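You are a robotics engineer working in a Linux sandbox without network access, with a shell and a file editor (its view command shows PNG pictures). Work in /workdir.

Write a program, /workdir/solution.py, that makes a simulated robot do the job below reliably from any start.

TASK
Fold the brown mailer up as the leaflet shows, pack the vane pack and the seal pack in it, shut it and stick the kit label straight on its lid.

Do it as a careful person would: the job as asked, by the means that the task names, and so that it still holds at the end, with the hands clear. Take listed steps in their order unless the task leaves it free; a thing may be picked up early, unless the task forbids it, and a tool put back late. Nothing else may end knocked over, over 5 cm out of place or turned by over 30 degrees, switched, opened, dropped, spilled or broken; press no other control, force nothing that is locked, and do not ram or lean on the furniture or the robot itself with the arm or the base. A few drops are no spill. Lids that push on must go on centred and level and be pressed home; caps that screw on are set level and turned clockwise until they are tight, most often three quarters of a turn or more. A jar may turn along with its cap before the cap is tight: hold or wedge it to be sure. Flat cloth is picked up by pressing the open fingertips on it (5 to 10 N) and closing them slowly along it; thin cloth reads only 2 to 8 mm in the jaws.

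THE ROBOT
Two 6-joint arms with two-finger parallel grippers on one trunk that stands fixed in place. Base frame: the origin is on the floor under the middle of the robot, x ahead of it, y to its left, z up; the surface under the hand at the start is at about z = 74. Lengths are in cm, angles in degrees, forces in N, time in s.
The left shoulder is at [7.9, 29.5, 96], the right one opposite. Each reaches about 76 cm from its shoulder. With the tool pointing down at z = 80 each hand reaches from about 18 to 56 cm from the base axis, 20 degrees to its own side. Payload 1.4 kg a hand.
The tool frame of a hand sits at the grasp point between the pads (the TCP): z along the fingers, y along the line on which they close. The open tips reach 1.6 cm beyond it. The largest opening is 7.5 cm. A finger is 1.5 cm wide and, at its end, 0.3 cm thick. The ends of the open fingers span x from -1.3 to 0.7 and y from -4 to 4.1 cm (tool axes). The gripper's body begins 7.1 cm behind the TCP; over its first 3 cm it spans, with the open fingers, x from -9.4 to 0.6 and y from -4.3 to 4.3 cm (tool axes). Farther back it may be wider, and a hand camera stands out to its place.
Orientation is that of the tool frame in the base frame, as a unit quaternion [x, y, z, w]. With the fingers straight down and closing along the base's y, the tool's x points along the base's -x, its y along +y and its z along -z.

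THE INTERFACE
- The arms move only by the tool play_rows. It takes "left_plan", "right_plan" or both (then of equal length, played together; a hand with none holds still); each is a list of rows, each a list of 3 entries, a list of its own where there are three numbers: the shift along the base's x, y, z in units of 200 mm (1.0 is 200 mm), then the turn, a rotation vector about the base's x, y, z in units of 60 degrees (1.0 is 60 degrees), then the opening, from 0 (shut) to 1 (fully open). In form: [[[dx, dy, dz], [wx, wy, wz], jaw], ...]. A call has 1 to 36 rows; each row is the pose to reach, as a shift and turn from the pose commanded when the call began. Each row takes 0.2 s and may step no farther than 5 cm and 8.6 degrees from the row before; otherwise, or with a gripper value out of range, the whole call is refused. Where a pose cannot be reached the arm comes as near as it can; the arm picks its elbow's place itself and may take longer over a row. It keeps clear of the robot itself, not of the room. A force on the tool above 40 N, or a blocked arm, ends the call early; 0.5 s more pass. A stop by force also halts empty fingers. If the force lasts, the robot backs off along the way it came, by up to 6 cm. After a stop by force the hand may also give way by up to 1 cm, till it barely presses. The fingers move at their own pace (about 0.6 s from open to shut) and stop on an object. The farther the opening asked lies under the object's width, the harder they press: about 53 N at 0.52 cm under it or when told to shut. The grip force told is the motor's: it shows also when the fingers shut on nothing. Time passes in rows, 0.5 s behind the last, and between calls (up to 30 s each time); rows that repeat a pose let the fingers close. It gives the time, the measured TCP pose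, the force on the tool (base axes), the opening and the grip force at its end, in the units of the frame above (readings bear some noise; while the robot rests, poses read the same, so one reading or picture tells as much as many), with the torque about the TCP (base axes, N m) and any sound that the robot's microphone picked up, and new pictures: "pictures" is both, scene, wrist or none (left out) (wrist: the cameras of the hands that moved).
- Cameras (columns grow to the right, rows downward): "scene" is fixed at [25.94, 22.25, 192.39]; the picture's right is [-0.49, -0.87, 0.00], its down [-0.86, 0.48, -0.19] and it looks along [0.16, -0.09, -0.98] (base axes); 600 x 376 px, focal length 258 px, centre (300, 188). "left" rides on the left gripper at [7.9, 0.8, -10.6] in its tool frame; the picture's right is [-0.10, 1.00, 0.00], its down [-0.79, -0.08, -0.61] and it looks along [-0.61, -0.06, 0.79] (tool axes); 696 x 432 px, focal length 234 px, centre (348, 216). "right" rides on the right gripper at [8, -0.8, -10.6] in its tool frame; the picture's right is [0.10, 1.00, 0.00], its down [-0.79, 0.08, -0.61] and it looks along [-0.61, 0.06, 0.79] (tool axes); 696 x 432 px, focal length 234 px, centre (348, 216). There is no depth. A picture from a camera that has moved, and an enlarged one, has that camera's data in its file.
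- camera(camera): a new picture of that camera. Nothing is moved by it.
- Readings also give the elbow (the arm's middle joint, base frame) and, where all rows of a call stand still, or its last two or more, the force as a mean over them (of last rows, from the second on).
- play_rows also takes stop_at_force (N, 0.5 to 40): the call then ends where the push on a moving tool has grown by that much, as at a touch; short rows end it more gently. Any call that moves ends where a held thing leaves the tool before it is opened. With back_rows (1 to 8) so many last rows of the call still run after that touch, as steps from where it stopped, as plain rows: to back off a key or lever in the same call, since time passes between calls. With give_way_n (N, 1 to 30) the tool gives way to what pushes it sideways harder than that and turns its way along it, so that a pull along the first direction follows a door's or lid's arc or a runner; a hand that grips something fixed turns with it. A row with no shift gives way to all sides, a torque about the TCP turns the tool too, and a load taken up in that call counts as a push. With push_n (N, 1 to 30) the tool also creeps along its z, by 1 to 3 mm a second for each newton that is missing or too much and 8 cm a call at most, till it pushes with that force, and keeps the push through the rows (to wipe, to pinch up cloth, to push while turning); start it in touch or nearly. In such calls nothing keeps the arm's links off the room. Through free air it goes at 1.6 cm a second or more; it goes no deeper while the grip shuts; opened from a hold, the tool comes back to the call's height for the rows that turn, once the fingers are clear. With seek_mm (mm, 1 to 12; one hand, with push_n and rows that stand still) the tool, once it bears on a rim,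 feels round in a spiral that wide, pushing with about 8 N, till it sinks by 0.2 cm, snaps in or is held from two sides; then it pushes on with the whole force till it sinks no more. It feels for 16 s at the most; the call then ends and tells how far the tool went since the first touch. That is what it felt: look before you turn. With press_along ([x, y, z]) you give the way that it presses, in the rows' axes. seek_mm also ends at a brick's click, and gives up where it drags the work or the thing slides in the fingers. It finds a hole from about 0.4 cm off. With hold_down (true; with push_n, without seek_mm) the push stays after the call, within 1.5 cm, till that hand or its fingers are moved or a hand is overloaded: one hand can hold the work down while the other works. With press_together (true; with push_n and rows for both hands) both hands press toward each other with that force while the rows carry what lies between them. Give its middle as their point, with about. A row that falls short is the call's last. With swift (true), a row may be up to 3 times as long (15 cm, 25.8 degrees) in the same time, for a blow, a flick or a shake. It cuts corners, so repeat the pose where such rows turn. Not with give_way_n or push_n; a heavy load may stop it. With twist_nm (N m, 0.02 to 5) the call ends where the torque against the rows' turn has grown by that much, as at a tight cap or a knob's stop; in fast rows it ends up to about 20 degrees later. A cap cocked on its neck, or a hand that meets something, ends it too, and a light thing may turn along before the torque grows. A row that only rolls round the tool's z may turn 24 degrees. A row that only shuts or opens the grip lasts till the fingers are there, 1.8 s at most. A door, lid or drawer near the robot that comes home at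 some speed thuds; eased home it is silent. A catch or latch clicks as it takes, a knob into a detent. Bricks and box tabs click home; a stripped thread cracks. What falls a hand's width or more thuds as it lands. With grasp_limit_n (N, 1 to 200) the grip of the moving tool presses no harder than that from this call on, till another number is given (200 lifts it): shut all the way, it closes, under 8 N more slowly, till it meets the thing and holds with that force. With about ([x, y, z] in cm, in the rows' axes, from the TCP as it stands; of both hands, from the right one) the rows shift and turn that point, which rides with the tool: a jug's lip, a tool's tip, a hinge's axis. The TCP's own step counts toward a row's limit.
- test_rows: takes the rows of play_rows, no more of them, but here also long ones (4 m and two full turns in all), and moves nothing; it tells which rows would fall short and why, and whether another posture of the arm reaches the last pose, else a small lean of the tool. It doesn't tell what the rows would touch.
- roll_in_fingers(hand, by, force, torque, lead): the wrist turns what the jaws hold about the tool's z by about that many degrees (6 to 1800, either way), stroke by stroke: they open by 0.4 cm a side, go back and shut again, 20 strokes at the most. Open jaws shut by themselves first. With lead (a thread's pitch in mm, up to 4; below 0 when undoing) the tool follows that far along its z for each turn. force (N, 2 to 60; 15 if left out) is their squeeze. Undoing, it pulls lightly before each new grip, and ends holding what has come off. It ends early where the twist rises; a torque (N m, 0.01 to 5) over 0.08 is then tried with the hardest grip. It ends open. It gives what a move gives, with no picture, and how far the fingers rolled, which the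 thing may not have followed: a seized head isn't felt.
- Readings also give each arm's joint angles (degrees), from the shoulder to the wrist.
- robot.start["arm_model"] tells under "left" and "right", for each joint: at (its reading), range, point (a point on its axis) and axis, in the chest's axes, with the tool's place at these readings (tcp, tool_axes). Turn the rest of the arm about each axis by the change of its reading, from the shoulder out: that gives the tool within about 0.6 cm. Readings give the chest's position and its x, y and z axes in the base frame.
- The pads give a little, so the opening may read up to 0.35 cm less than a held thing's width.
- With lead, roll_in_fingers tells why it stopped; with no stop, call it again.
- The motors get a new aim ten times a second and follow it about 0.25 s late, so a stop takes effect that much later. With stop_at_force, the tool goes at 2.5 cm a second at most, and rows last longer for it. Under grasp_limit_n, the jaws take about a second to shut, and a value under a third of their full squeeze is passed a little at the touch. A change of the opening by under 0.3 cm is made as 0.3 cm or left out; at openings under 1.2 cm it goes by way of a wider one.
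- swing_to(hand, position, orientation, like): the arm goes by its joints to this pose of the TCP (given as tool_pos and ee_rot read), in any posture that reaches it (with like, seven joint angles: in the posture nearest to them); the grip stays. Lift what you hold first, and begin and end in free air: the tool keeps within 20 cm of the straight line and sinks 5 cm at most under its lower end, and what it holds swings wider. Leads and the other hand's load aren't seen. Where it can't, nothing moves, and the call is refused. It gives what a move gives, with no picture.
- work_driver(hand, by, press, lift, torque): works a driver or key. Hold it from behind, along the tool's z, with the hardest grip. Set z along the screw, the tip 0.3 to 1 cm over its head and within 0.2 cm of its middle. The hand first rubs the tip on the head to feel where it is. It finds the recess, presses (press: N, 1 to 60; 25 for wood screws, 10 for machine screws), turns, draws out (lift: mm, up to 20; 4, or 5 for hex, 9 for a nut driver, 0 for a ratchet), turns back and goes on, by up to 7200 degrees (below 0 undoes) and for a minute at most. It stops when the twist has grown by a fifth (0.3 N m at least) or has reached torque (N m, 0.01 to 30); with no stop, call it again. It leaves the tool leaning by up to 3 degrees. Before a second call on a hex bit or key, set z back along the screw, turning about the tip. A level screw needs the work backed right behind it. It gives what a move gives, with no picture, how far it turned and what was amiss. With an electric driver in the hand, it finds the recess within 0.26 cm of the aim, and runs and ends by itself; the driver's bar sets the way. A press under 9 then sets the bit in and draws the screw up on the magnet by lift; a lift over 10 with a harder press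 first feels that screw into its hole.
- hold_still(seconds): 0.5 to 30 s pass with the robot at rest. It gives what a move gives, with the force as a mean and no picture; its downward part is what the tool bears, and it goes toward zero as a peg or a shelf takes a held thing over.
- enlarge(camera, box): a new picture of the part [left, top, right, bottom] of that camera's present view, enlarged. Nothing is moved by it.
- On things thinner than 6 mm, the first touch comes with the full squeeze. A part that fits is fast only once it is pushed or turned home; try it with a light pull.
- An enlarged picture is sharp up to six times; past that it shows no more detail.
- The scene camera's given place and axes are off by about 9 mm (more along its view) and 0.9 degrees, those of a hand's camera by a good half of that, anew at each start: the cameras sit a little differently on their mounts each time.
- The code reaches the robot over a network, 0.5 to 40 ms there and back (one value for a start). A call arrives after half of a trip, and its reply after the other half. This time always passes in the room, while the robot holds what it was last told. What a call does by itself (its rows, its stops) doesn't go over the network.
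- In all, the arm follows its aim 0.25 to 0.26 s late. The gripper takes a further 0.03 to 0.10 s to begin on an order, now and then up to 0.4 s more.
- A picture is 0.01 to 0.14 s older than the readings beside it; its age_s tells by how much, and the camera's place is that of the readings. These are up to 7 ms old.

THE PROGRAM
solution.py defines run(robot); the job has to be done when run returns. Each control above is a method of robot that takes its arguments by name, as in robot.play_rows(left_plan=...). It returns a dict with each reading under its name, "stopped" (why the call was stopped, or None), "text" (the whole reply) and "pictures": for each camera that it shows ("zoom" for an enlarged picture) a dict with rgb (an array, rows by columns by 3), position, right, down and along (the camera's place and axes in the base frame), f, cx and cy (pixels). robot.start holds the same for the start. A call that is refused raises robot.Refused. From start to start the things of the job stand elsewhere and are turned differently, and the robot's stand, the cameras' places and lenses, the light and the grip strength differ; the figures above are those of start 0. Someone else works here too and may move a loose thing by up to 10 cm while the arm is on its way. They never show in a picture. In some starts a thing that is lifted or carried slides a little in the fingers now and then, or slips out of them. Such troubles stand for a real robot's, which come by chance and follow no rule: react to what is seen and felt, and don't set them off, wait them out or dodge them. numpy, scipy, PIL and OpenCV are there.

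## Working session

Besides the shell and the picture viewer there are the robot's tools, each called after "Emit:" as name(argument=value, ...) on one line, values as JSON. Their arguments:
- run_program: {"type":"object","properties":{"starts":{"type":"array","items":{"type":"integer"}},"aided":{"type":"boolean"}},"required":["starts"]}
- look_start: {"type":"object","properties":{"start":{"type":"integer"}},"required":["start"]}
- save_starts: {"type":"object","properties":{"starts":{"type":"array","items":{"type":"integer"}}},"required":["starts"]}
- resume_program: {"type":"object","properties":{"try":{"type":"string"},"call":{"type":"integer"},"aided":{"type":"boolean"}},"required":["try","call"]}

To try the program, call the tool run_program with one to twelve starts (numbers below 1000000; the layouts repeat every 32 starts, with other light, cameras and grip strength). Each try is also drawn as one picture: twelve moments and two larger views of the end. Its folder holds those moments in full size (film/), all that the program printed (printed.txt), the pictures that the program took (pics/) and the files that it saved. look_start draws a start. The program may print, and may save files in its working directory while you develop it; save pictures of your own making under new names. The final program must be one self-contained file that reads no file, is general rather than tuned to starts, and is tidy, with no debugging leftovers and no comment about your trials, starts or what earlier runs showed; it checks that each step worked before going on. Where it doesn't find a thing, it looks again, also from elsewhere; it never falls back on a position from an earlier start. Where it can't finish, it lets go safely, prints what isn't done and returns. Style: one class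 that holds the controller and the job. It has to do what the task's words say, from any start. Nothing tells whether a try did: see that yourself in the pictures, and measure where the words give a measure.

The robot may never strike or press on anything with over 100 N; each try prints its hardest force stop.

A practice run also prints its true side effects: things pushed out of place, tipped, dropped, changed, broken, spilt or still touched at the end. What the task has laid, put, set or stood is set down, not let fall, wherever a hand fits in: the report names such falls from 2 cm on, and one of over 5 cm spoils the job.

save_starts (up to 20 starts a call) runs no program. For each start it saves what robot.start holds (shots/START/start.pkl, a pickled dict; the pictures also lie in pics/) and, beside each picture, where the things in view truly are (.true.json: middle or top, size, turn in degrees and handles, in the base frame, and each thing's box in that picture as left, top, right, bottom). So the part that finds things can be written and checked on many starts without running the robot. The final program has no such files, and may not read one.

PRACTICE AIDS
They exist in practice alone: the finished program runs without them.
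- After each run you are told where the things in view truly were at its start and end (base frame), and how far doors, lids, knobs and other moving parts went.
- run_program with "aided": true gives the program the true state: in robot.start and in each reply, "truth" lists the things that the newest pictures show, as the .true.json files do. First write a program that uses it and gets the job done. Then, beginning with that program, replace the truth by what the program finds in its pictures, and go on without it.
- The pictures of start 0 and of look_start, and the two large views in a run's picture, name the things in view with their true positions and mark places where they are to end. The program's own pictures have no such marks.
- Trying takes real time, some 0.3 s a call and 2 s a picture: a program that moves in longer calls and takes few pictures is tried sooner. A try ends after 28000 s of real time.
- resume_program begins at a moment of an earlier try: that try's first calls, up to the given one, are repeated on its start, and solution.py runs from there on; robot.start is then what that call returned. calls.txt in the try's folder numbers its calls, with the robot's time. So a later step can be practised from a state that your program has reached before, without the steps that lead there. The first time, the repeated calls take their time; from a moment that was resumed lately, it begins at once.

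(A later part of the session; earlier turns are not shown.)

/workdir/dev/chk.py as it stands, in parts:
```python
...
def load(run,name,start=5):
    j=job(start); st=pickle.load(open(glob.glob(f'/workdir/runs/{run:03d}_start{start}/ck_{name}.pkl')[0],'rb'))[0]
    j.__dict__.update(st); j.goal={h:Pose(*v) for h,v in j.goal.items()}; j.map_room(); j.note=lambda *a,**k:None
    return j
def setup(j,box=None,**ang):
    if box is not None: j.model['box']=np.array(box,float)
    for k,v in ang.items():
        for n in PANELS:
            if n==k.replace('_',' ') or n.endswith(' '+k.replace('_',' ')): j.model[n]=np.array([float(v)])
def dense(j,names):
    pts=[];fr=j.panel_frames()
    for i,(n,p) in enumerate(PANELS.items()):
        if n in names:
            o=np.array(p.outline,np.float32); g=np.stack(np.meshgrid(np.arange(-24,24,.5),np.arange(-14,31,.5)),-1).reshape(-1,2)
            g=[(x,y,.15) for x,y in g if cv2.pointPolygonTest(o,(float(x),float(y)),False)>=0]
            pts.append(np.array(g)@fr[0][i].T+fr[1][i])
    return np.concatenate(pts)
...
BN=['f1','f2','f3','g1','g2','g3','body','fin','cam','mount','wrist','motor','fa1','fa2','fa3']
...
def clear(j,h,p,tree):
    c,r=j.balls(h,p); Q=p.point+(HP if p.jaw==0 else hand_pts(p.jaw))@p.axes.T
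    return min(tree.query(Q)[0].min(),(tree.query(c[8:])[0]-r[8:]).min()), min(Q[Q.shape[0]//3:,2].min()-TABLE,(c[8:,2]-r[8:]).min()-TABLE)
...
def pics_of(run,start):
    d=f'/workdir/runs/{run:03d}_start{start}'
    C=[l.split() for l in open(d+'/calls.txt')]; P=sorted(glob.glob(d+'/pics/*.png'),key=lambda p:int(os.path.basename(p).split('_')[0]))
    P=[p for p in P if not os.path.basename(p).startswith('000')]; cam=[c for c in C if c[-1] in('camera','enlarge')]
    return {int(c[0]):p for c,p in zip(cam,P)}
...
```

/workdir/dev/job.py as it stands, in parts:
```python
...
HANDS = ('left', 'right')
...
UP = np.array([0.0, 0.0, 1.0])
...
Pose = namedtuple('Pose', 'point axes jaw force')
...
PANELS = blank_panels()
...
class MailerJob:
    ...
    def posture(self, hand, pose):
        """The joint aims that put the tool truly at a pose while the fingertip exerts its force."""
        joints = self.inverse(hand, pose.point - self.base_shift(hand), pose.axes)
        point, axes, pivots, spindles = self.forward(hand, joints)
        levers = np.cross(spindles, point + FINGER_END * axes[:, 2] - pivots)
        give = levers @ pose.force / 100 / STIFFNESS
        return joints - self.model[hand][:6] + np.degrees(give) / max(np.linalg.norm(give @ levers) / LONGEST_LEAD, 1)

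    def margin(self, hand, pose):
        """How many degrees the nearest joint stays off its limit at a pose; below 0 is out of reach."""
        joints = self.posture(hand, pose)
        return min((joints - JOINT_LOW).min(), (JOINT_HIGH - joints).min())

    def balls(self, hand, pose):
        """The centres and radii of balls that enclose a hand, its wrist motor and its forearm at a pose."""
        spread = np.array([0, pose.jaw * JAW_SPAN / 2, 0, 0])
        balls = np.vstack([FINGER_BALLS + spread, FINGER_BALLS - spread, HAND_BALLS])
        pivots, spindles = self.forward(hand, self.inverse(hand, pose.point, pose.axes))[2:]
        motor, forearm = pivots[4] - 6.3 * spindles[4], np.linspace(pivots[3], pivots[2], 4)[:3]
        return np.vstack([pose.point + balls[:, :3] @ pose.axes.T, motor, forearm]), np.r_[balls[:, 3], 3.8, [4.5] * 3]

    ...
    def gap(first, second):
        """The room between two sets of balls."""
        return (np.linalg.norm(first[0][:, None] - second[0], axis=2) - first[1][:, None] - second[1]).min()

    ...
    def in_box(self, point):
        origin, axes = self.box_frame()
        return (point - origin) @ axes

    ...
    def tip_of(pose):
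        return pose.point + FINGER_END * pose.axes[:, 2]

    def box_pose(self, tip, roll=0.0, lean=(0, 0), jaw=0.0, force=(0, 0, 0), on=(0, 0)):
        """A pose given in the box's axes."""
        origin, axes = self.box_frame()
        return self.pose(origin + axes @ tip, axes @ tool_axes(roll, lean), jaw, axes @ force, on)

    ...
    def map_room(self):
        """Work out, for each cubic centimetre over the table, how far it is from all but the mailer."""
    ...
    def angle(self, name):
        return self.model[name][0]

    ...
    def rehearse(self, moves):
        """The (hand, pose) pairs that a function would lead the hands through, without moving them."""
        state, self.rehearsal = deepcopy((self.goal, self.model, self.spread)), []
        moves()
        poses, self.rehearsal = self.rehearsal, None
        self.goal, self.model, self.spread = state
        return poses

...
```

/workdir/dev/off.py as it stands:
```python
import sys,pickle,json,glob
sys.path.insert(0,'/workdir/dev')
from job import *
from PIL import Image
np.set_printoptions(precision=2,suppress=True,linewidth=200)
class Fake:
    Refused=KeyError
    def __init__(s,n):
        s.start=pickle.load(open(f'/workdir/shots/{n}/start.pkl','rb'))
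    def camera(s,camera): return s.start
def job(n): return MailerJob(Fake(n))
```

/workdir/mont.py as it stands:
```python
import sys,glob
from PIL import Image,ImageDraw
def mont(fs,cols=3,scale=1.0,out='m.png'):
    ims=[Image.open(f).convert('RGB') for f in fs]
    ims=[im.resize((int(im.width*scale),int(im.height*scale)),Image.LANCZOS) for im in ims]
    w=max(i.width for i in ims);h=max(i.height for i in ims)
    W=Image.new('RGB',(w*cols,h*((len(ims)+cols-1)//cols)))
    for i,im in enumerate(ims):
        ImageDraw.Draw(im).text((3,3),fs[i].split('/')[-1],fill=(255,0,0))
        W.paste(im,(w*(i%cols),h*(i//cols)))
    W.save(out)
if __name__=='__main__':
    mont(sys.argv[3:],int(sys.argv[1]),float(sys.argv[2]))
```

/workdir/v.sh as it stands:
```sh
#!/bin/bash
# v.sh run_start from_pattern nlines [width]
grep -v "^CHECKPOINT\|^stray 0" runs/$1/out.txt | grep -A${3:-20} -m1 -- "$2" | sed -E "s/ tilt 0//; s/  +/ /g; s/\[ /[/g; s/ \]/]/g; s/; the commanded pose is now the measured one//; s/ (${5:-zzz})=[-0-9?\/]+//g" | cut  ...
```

```bash
cd /workdir; cat >> dev/chk.py <<'E'
def ld(run,start,name):
    j=job(start%32); st=pickle.load(open(f'/workdir/runs/{run:03d}_start{start}/ck_{name}.pkl','rb'))[0]
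    j.__dict__.update(st); j.goal={h:Pose(*v) for h,v in j.goal.items()}; j.map_room(); j.note=lambda *a,**k:None
    return j
E
cat > /tmp/t.py <<'E'
import sys; sys.path.insert(0,'/workdir/dev')
from chk import *
def gaps(j,f,step=1):
    cur={}
    for i,(h,p) in enumerate(j.rehearse(f)):
        cur[h]=p
        if len(cur)==2 and h=='left':
            A,B=[j.balls(k,cur[k]) for k in HANDS]; G=np.linalg.norm(A[0][:,None]-B[0],axis=2)-A[1][:,None]-B[1]
            a,b=np.unravel_index(G.argmin(),G.shape); Gf=G[:,12:]; c,d=np.unravel_index(Gf.argmin(),Gf.shape)
            print(j.in_box(j.tip_of(p)).round(1),f'{G.min():.1f} {BN[a]}/{BN[b]} fore {Gf.min():.1f} {BN[c]}/{BN[12+d]}', A[0][c].round(0), B[0][12+d].round(0))
j=ld(122,42,'look10'); print(j.model['box']); gaps(j,j.raise_front_wall)
print(j.posture('right',j.rehearse(j.raise_front_wall)[3][1]))
E
python /tmp/t.py; grep -h -B2 -A2 "leant" runs/122_start47/out.txt | sed -E 's/ (flap|lw|lfe|lbe|rw|rfe|rbe|lid)=[-0-9?]+//g; s/  +/ /g' | cut -c1-150 | head -20
```

```text
[ 42.66  -0.57 -89.98]
[  3.6 -12.3   1.2] 5.5 motor/fa1 fore 5.5 motor/fa1 [30. -6. 96.] [ 39. -16.  97.]
[  3.6 -12.3   1.2] 5.5 motor/fa1 fore 5.5 motor/fa1 [30. -6. 96.] [ 39. -16.  97.]
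[  3.6 -11.8   1.8] 5.1 motor/fa1 fore 5.1 motor/fa1 [30. -6. 97.] [ 39. -16.  97.]
[  3.6 -11.2   2.3] 4.8 motor/fa1 fore 4.8 motor/fa1 [31. -6. 97.] [ 39. -16.  97.]
[  3.6 -10.3   2.9] 4.8 motor/fa1 fore 4.8 motor/fa1 [31. -6. 98.] [ 39. -16.  97.]
[ 3.6 -9.4  3.4] 4.8 motor/fa1 fore 4.8 motor/fa1 [31. -6. 98.] [ 39. -16.  97.]
[ 3.6 -8.3  3.8] 4.7 motor/fa1 fore 4.7 motor/fa1 [31. -6. 98.] [ 39. -16.  97.]
[ 3.8 -7.4  4.4] 5.0 f3/fin fore 7.9 motor/fa1 [31. -2. 99.] [ 39. -16.  97.]
[ 3.8 -6.6  4.5] 4.6 f3/fin fore 8.0 motor/fa1 [31. -2. 99.] [ 39. -16.  97.]
[ 3.8 -5.8  4.5] 4.2 f3/fin fore 8.1 motor/fa1 [31. -2. 98.] [ 39. -16.  97.]
[ 3.8 -5.   4.4] 3.9 f3/fin fore 8.2 fin/fa1 [31. -4. 90.] [ 39. -16.  97.]
[ 3.8 -4.1  4.2] 3.5 f1/f3 fore 8.3 motor/fa1 [31. -2. 97.] [ 39. -16.  97.]
[ 3.8 -3.3  3.8] 3.0 f3/fin fore 7.9 motor/fa1 [32. -1. 97.] [ 39. -16.  97.]
[ 3.8 -2.7  3.3] 2.7 f1/f2 fore 7.6 motor/fa1 [33. -1. 96.] [ 39. -16.  97.]
[ 3.8 -3.   3.6] 2.8 f3/fin fore 7.8 motor/fa1 [32. -1. 97.] [ 39. -16.  97.]
[ 3.8 -3.7  4. ] 3.3 f3/fin fore 8.1 motor/fa1 [32. -1. 97.] [ 39. -16.  97.]
[ 3.8 -4.5  4.3] 3.7 f3/fin fore 8.2 fin/fa1 [31. -4. 89.] [ 39. -16.  97.]
[ 3.8 -5.4  4.5] 4.1 f3/fin fore 8.1 fin/fa1 [31. -4. 90.] [ 39. -16.  97.]
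[ 3.8 -6.2  4.5] 4.4 f3/fin fore 8.0 motor/fa1 [31. -2. 98.] [ 39. -16.  97.]
[ 3.8 -7.   4.5] 4.8 f3/fin fore 7.9 motor/fa1 [31. -2. 99.] [ 39. -16.  97.]
[ 3.6 -9.3  5.9] 4.8 motor/fa2 fore 4.8 motor/fa2 [ 30.  -6. 100.] [ 34. -18. 103.]
[ 3.6 -9.3  9.9] 3.8 motor/fa2 fore 3.8 motor/fa2 [ 34.  -6. 105.] [ 34. -18. 103.]
[ 23.71  47.31 112.64   9.72 -31.92 -58.29]
518 #310 let go front=24 back=36 box [34.3, 0.3] -11.0 tilt 0 l [ 0.02 24.96 19.64] want [ 0. 24.98 19.56] F [-2.87 -2.66 -3.5 ] w 4.48
528 #315 under front=24 back=46 box [34.3, 0.3] -11.0 tilt 0 l [-0.12 9.46 3.61] want [0. 9.76 3.16] F [ 4.64 4.1 -5.2 ] w 0.0
 >> the right forearm leant on something, up to 4 N
 >> the right forearm leant on something, up to 5 N
 >> the right forearm leant on something, up to 5 N
 >> the right forearm leant on something, up to 4 N
 >> the right forearm leant on something, up to 4 N
 >> the right forearm leant on something, up to 4 N
 >> the right forearm leant on something, up to 4 N
 >> the right forearm leant on something, up to 4 N
 >> the right forearm leant on something, up to 4 N
 >> the right forearm leant on something, up to 6 N
569 #328 done front=24 back=87 box [34.3, 0.2] -10.0 tilt 0 l [-0.12 18.17 11.88] want [ 0. 18.26 11.85] F [-4.78 -1.08 -1.3 ] w 0.0
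LOOK 15 #335 box [ 34.3 0.3 -10.3] err [ 0. 0.1 -0.3] front=27/24 back=86/87/16/-13/-13
```

```bash
cd /workdir; cat > /tmp/t.py <<'E'
import sys; sys.path.insert(0,'/workdir/dev')
from chk import *
j=ld(122,42,'look10'); print(j.model['box'],{n:round(j.angle(n)) for n in PANELS if abs(j.angle(n))>3})
P=KDTree(dense(j,('lid','right wing','flap','back','right back ear')))
for lean in ((44,-6),(44,-10),(44,-14),(48,-10)):
  p=j.box_pose((4.5, 1.7, 0.6), 180, lean, force=-20 * UP)
  c,r=j.balls('right',p); v=P.query(c)[0]-r
  print(lean,dict(zip(BN,v.round(1))), 'motor',j.in_box(c[11]),'wrist',j.in_box(c[10]),'fa1',j.in_box(c[12]))
print(sorted(pics_of(122,42).items())[60:90])
E
python /tmp/t.py; ls runs/122_start42/film; sed -n 254,262p runs/122_start42/calls.txt
```

```text
[ 42.66  -0.57 -89.98] {'front': 29, 'back': 92, 'flap': 14, 'left back ear': -27, 'right back ear': -29}
(44, -6) {'f1': np.float64(3.7), 'f2': np.float64(3.0), 'f3': np.float64(2.2), 'g1': np.float64(3.7), 'g2': np.float64(3.0), 'g3': np.float64(2.2), 'body': np.float64(0.9), 'fin': np.float64(0.9), 'cam': np.float64(6.4), 'mount': np.float64(4.6), 'wrist': np.float64(0.7), 'motor': np.float64(-1.1), 'fa1': np.float64(6.0), 'fa2': np.float64(12.6), 'fa3': np.float64(20.3)} motor [11.79  5.   19.48] wrist [13.95 -0.19 16.65] fa1 [15.26 -3.23 23.28]
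(44, -10) {'f1': np.float64(3.7), 'f2': np.float64(3.2), 'f3': np.float64(2.7), 'g1': np.float64(3.7), 'g2': np.float64(3.2), 'g3': np.float64(2.7), 'body': np.float64(1.7), 'fin': np.float64(1.8), 'cam': np.float64(6.9), 'mount': np.float64(5.2), 'wrist': np.float64(2.0), 'motor': np.float64(-0.4), 'fa1': np.float64(7.3), 'fa2': np.float64(13.6), 'fa3': np.float64(21.1)} motor [11.76  3.51 19.73] wrist [13.91 -1.44 16.48] fa1 [15.46 -4.91 22.84]
(44, -14) {'f1': np.float64(3.8), 'f2': np.float64(3.5), 'f3': np.float64(3.2), 'g1': np.float64(3.8), 'g2': np.float64(3.5), 'g3': np.float64(3.2), 'body': np.float64(2.5), 'fin': np.float64(2.7), 'cam': np.float64(7.4), 'mount': np.float64(5.9), 'wrist': np.float64(3.2), 'motor': np.float64(0.7), 'fa1': np.float64(8.7), 'fa2': np.float64(14.5), 'fa3': np.float64(21.7)} motor [11.73  2.02 19.85] wrist [13.84 -2.67 16.23] fa1 [15.63 -6.53 22.3 ]
(48, -10) {'f1': np.float64(3.7), 'f2': np.float64(3.2), 'f3': np.float64(2.7), 'g1': np.float64(3.7), 'g2': np.float64(3.2), 'g3': np.float64(2.7), 'body': np.float64(1.7), 'fin': np.float64(1.9), 'cam': np.float64(7.0), 'mount': np.float64(5.7), 'wrist': np.float64(2.0), 'motor': np.float64(-0.4), 'fa1': np.float64(8.1), 'fa2': np.float64(13.9), 'fa3': np.float64(21.0)} motor [13.04  3.5  19.2 ] wrist [15.01 -1.41 15.79] fa1 [16.54 -5.11 22.02]
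[(210, '/workdir/runs/122_start42/pics/241_scene.png'), (214, '/workdir/runs/122_start42/pics/245_scene.png'), (219, '/workdir/runs/122_start42/pics/250_scene.png'), (232, '/workdir/runs/122_start42/pics/264_scene.png'), (235, '/workdir/runs/122_start42/pics/267_zoom.png'), (237, '/workdir/runs/122_start42/pics/269_left.png'), (239, '/workdir/runs/122_start42/pics/271_right.png'), (243, '/workdir/runs/122_start42/pics/276_zoom.png'), (250, '/workdir/runs/122_start42/pics/283_zoom.png'), (252, '/workdir/runs/122_start42/pics/285_left.png'), (254, '/workdir/runs/122_start42/pics/287_right.png'), (257, '/workdir/runs/122_start42/pics/291_zoom.png'), (260, '/workdir/runs/122_start42/pics/294_scene.png'), (276, '/workdir/runs/122_start42/pics/311_zoom.png'), (278, '/workdir/runs/122_start42/pics/313_left.png'), (280, '/workdir/runs/122_start42/pics/315_right.png'), (283, '/workdir/runs/122_start42/pics/319_zoom.png'), (286, '/workdir/runs/122_start42/pics/322_scene.png'), (297, '/workdir/runs/122_start42/pics/334_scene.png'), (300, '/workdir/runs/122_start42/pics/337_zoom.png'), (302, '/workdir/runs/122_start42/pics/339_left.png'), (304, '/workdir/runs/122_start42/pics/341_right.png'), (308, '/workdir/runs/122_start42/pics/345_zoom.png'), (315, '/workdir/runs/122_start42/pics/353_zoom.png'), (317, '/workdir/runs/122_start42/pics/355_left.png'), (319, '/workdir/runs/122_start42/pics/357_right.png'), (322, '/workdir/runs/122_start42/pics/360_zoom.png'), (337, '/workdir/runs/122_start42/pics/376_scene.png'), (348, '/workdir/runs/122_start42/pics/387_scene.png'), (351, '/workdir/runs/122_start42/pics/390_scene.png')]
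00_0s.png
01_85s.png
02_331s.png
03_565s.png
04_760s.png
05_1188s.png
06_1201s.png
07_1249s.png
08_1310s.png
09_1337s.png
10_1514s.png
11_1535s.png
254 419.9 s camera
255 421.8 s hold_still
256 430.1 s play_rows
257 430.1 s enlarge
258 432.1 s play_rows
259 437.4 s play_rows
260 437.4 s camera
261 438.5 s hold_still
262 439.8 s play_rows
```

```bash
cd /workdir; cat > /tmp/t.py <<'E'
import sys; sys.path.insert(0,'/workdir/dev')
from chk import *
j=ld(122,42,'look10')
for box in ((42.66,-.57,-90),(41,0,-78),(45,0,-102),(37,8,-90),(41,-6,-90),(41,20,-90)):
  j.model['box']=np.array(box,float)
  P=KDTree(dense(j,('lid','right wing','flap','back','right back ear')))
  L=[p for h,p in j.rehearse(j.raise_front_wall) if h=='left']; LB=[j.balls('left',p) for p in L]
  o=[]
  for tip,lean in (((4.5,1.7),(44,-6)),((4.5,1.7),(44,-13)),((5.5,1.7),(46,-13)),((5.5,1.7),(52,-12)),((4.5,1.7),(54,-8))):
    p=j.box_pose((*tip, 0.6), 180, lean, force=-20 * UP)
    c,r=j.balls('right',p); v=P.query(c)[0]-r
    o.append(f"card {v.min():.1f} gap {min(j.gap(b,(c,r)) for b in LB):.1f} m {j.margin('right',p):.0f}")
  print(box,' | '.join(o))
E
python /tmp/t.py; ./v.sh 122_start42 "putting the vane" 8 200
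```

```text
(42.66, -0.57, -90) card -1.1 gap 2.7 m 54 | card 0.4 gap 1.5 m 53 | card 0.6 gap 2.4 m 51 | card 0.4 gap 3.3 m 49 | card -0.9 gap 2.9 m 46
(41, 0, -78) card -1.7 gap 1.4 m 44 | card -0.3 gap 1.4 m 48 | card -0.2 gap 2.4 m 46 | card -0.2 gap 3.3 m 45 | card -1.4 gap 2.9 m 43
(45, 0, -102) card -0.8 gap 2.7 m 58 | card 0.6 gap 1.5 m 51 | card 1.5 gap 2.4 m 49 | card 1.3 gap 3.3 m 46 | card 0.0 gap 2.9 m 50
(37, 8, -90) card -0.8 gap 2.7 m 57 | card 0.6 gap 1.5 m 51 | card 1.6 gap 2.4 m 48 | card 1.4 gap 3.3 m 45 | card 0.1 gap 2.9 m 49
(41, -6, -90) card -1.4 gap 2.3 m 50 | card -0.0 gap 1.5 m 44 | card 0.1 gap 2.4 m 43 | card -0.0 gap 3.3 m 43 | card -1.3 gap 2.9 m 44
(41, 20, -90) card -1.0 gap 2.7 m 53 | card 0.8 gap 1.5 m 55 | card 1.9 gap 2.4 m 57 | card 1.9 gap 3.3 m 57 | card 0.7 gap 2.9 m 55
===== putting the vane pack aside clock 81
 >> stopped in row 5 (left hand): the force on the tool passed its limit at 40 N (the readings are from after the stop)
Trouble with putting the vane pack aside: a move has been stopped.
LOOK 2 #81 box [46.5 -2.9 102.3] err [0.1 -0.5 0.3]
116 #91 gripped box [46.4, -2.4] 102.0 l [35.99 3.08 0.44] want [36.01 3.05 0.5] F [-0.5 -0.4 -0.1] w 4.55
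LOOK 3 #105 box [46.5 -2.9 102.3] err [0.1 -0.5 0.3]
===== raising the back wall clock 133
here [46.5 -2.88 102.26] -9
place [37. 0. 0.] 2.3
```

```bash
cd /workdir; sed -n 64,80p runs/122_start42/calls.txt | tr '\n' '|'; cat > /tmp/t.py <<'E'
import sys; sys.path.insert(0,'/workdir/dev')
from chk import *
print([(k,v[-14:]) for k,v in sorted(pics_of(122,42).items()) if 55<k<95])
for n in ('look1','look2'): print(ld(122,42,n).things)
j=ld(122,42,'look10')
for box in ((42.66,-.57,-90),(41,0,-78)):
  j.model['box']=np.array(box,float); setup(j,front=29)
  P=KDTree(dense(j,('lid','right wing','flap','back','right back ear')))
  L=[p for h,p in j.rehearse(j.raise_front_wall) if h=='left']; LB=[j.balls('left',p) for p in L]
  setup(j,front=143); F=KDTree(dense(j,('front','right front ear')))
  for tip,lean in (((4.5,1.7),(44,-6)),((5.3,1.9),(43,-13)),((5.3,2.3),(43,-13)),((5.3,1.9),(43,-10)),((6.5,2),(43,-10)),((7.5,2),(43,-8))):
    p=j.box_pose((*tip, 0.6), 180, lean, force=-20 * UP)
    c,r=j.balls('right',p); v=P.query(c)[0]-r
    print(box,tip,lean,f"card {v.min():.1f} gap {min(j.gap(b,(c,r)) for b in LB):.1f} front",np.round(clear(j,'right',p,F),1))
E
python /tmp/t.py
```

```text
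64 80.3 s hold_still|65 81.3 s hold_still|66 85.2 s play_rows|67 86.2 s hold_still|68 87.1 s play_rows|69 88.1 s hold_still|70 88.1 s camera|71 90.6 s play_rows|72 91.8 s play_rows|73 93.1 s play_rows|74 94.2 s play_rows|75 95.5 s play_rows|76 99.2 s play_rows|77 99.2 s enlarge|78 100.3 s hold_still|79 100.3 s camera|80 101.3 s hold_still|[(57, 's/067_left.png'), (59, 's/070_zoom.png'), (61, 's/072_left.png'), (63, '/074_right.png'), (70, 's/082_left.png'), (77, 's/091_zoom.png'), (79, 's/093_left.png'), (81, '/095_right.png'), (84, 's/098_zoom.png'), (89, 's/104_left.png')]
{'vane pack': array([ 33.53,  26.53, 133.5 ]), 'label': array([ 51.2, -32.9,  -1. ]), 'seal pack': array([27.95, 54.05,  0.  ])}
{'label': array([ 51.2, -32.9,  -1. ]), 'seal pack': array([27.95, 54.05,  0.  ])}
(42.66, -0.57, -90) (4.5, 1.7) (44, -6) card -1.1 gap 2.7 front [0.8 1.3]
(42.66, -0.57, -90) (5.3, 1.9) (43, -13) card 0.4 gap 2.0 front [0.5 1.3]
(42.66, -0.57, -90) (5.3, 2.3) (43, -13) card 0.2 gap 2.3 front [0.8 1.3]
(42.66, -0.57, -90) (5.3, 1.9) (43, -10) card -0.3 gap 2.5 front [0.7 1.4]
(42.66, -0.57, -90) (6.5, 2) (43, -10) card -0.1 gap 3.4 front [1.  1.4]
(42.66, -0.57, -90) (7.5, 2) (43, -8) card -0.0 gap 4.4 front [1.4 1.5]
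(41, 0, -78) (4.5, 1.7) (44, -6) card -1.7 gap 1.4 front [0.8 1.3]
(41, 0, -78) (5.3, 1.9) (43, -13) card -0.3 gap 1.7 front [0.5 1.3]
(41, 0, -78) (5.3, 2.3) (43, -13) card -0.6 gap 1.7 front [0.8 1.3]
(41, 0, -78) (5.3, 1.9) (43, -10) card -1.0 gap 1.7 front [0.7 1.4]
(41, 0, -78) (6.5, 2) (43, -10) card -0.6 gap 2.6 front [1.  1.4]
(41, 0, -78) (7.5, 2) (43, -8) card -0.3 gap 3.5 front [1.4 1.5]
```

```bash
cd /workdir; python mont.py 2 0.8 runs/122_start42/pics/082_left.png runs/122_start42/pics/091_zoom.png runs/122_start42/pics/070_zoom.png runs/122_start42/pics/104_left.png
```

```text
(no output)
```

View /workdir/m.png

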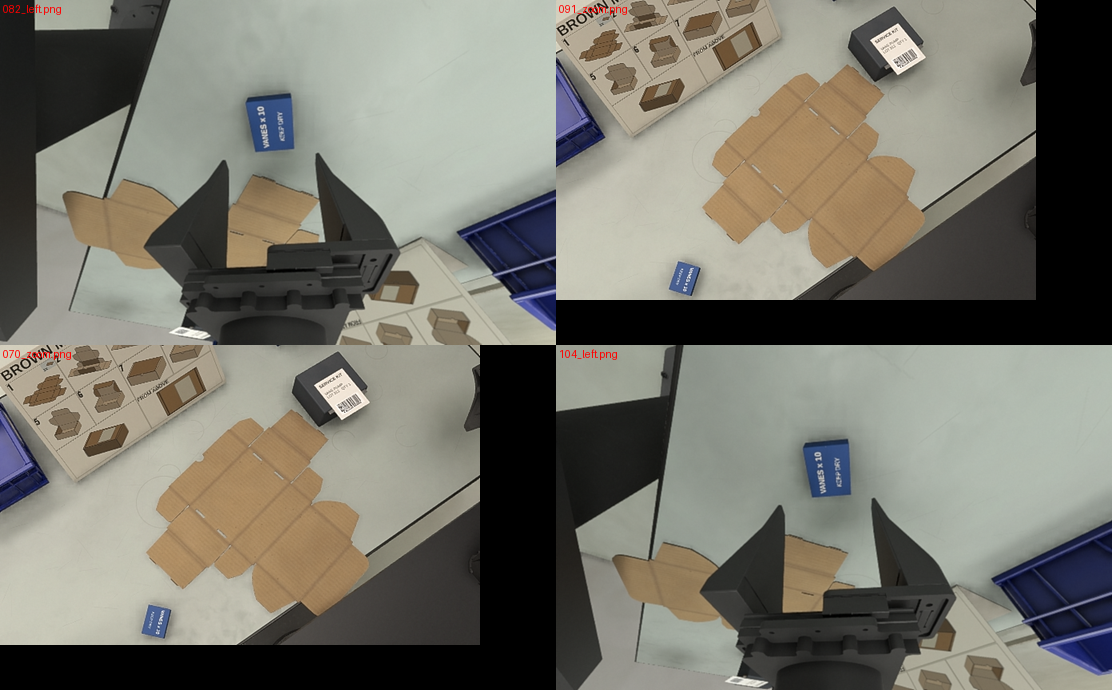

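```bash
cd /workdir; cat > /tmp/t.py <<'E'
import glob,re
for d in sorted(glob.glob('runs/108*')+glob.glob('runs/112*')+glob.glob('runs/114*')+glob.glob('runs/117*')+glob.glob('runs/122*')):
    o=[];cur=None
    for l in open(d+'/out.txt'):
        m=re.match(r'\d+ #\d+ (caught|47|pried) .* ([lr]) \[([^]]*)\] want \[([^]]*)\] F \[([^]]*)\]',l)
        if m:
            a,b=[[float(v) for v in m[i].split()] for i in (3,4)]
            k=0 if abs(b[0])>abs(b[1]) and abs(b[0])>15 else 1
            if m[1]=='caught': cur=f"{m[2]}{'S' if k==0 else 'P'}{abs(b[k])-abs(a[k]):.1f}/{a[2]:.1f}"; o.append(cur)
            else: o[-1]+=' ok' if abs(b[k])-abs(a[k])<(1 if k==0 else 1.9) else ' X'
    print(d[5:],' | '.join(o))
E
python /tmp/t.py
```

```text
108_start1 
108_start12 rP0.6/-0.0 X | rP0.4/-0.2 X | rP0.3/-0.2 ok | lP0.4/0.0 ok | lS0.5/0.1 ok | rS0.6/-0.2 ok
108_start13 rP0.5/0.0 X | rP0.4/0.2 ok | lP0.5/0.0 ok | lS0.4/0.1 ok | rS0.6/0.2 ok
108_start8 rP0.5/0.2 X | rP0.4/0.2 ok | lP0.3/0.1 X | lP0.2/0.1 ok | lS0.4/0.1 ok | rS0.6/0.2 ok | rS0.6/0.1 ok | rS0.6/0.2 ok | rS0.6/0.2 ok | rS0.6/0.2 ok | rS0.7/0.2 ok | rS0.6/0.1 ok | rS0.6/0.2 ok | rS0.6/0.1 ok | rS0.7/0.2 ok | rS0.5/0.2 ok | rS0.5/0.2 ok
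112_start1 rP0.6/0.1 X | rP0.4/0.1 ok | lP0.5/0.1 ok | lS0.5/0.1 ok | rS0.5/0.2 ok
112_start2 rP0.4/0.2 X | rP0.3/0.2 ok | lP0.3/0.1 ok | lS0.4/0.1 ok | rS0.6/0.2 ok
112_start3 rP0.6/0.2 X | rP0.5/0.2 ok | lP0.4/-0.1 X | lP0.3/-0.1 ok | lS0.5/0.2 ok | rS0.6/0.2 ok
112_start9 rP0.5/0.1 X | rP0.3/0.1 ok | lP0.4/0.0 X | lP0.3/0.1 ok | lS0.4/0.2 ok | rS0.4/0.0 ok
114_start10 rP0.4/0.2 X | rP0.2/0.3 ok | lP0.2/-0.0 X | lP0.1/-0.0 ok | lS0.4/0.0 ok | rS0.3/0.2 ok
114_start11 rP0.4/0.1 X | rP0.2/0.2 ok | lP0.5/-0.1 X | lP0.4/-0.2 ok | lS0.6/-0.1 X | lS0.6/-0.1 ok | rS0.4/0.0 ok
114_start6 rP0.5/0.1 X | rP0.4/0.2 ok | lP0.4/0.0 X | lP0.2/0.0 ok | lS0.4/0.1 ok | rS0.4/0.2 ok
114_start7 rP0.5/0.2 X | rP0.4/0.3 ok | lP0.2/-0.1 X | lP0.1/-0.1 ok | lS0.3/-0.0 ok | rS0.4/0.2 X | rS0.5/0.2 X | rS0.4/0.2 ok
117_start14 rP0.5/0.1 X | rP0.3/0.2 ok | lP0.5/-0.2 X | lP0.3/-0.2 ok | lS0.4/-0.1 ok | rS0.4/0.1 ok
117_start15 rP0.5/0.2 X | rP0.3/0.2 ok | lP0.5/0.1 X | lP0.4/0.1 ok | lS0.5/0.2 ok | rS0.5/0.1 ok
117_start42 rP0.5/0.2 X | rP0.3/0.2 ok | lP0.2/-0.0 X | lP0.1/0.0 ok | lS0.2/0.1 ok
117_start5 rP0.5/0.2 X | rP0.4/0.2 ok | lP0.6/-0.1 ok | lS0.4/0.1 ok | rS0.4/0.1 ok
122_start34 rP0.4/0.2 X | rP0.3/0.4 ok | lP0.4/-0.0 X | lP0.3/-0.0 ok | lS0.2/0.1 X | lS0.3/0.1 ok | rS0.5/0.3 ok
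122_start35 rP0.5/0.1 X | rP0.4/0.1 ok | lP0.4/-0.1 X | lP0.3/-0.1 ok | lS0.5/0.2 X | lS0.5/0.1 X | lS0.5/0.1 X | lS0.5/0.2 X | lS0.5/0.1 ok
122_start42 rP0.4/0.2 X | rP0.3/0.3 ok | lP0.1/-0.0 ok | lS0.2/0.1 X | lS0.2/0.0 ok | rS0.4/0.1 ok
122_start47 rP0.3/0.3 X | rP0.3/0.4 ok | lP0.6/0.0 X | lP0.4/0.0 ok | lS0.5/0.1 X | lS0.5/0.2 ok | rS0.3/0.2 ok
```

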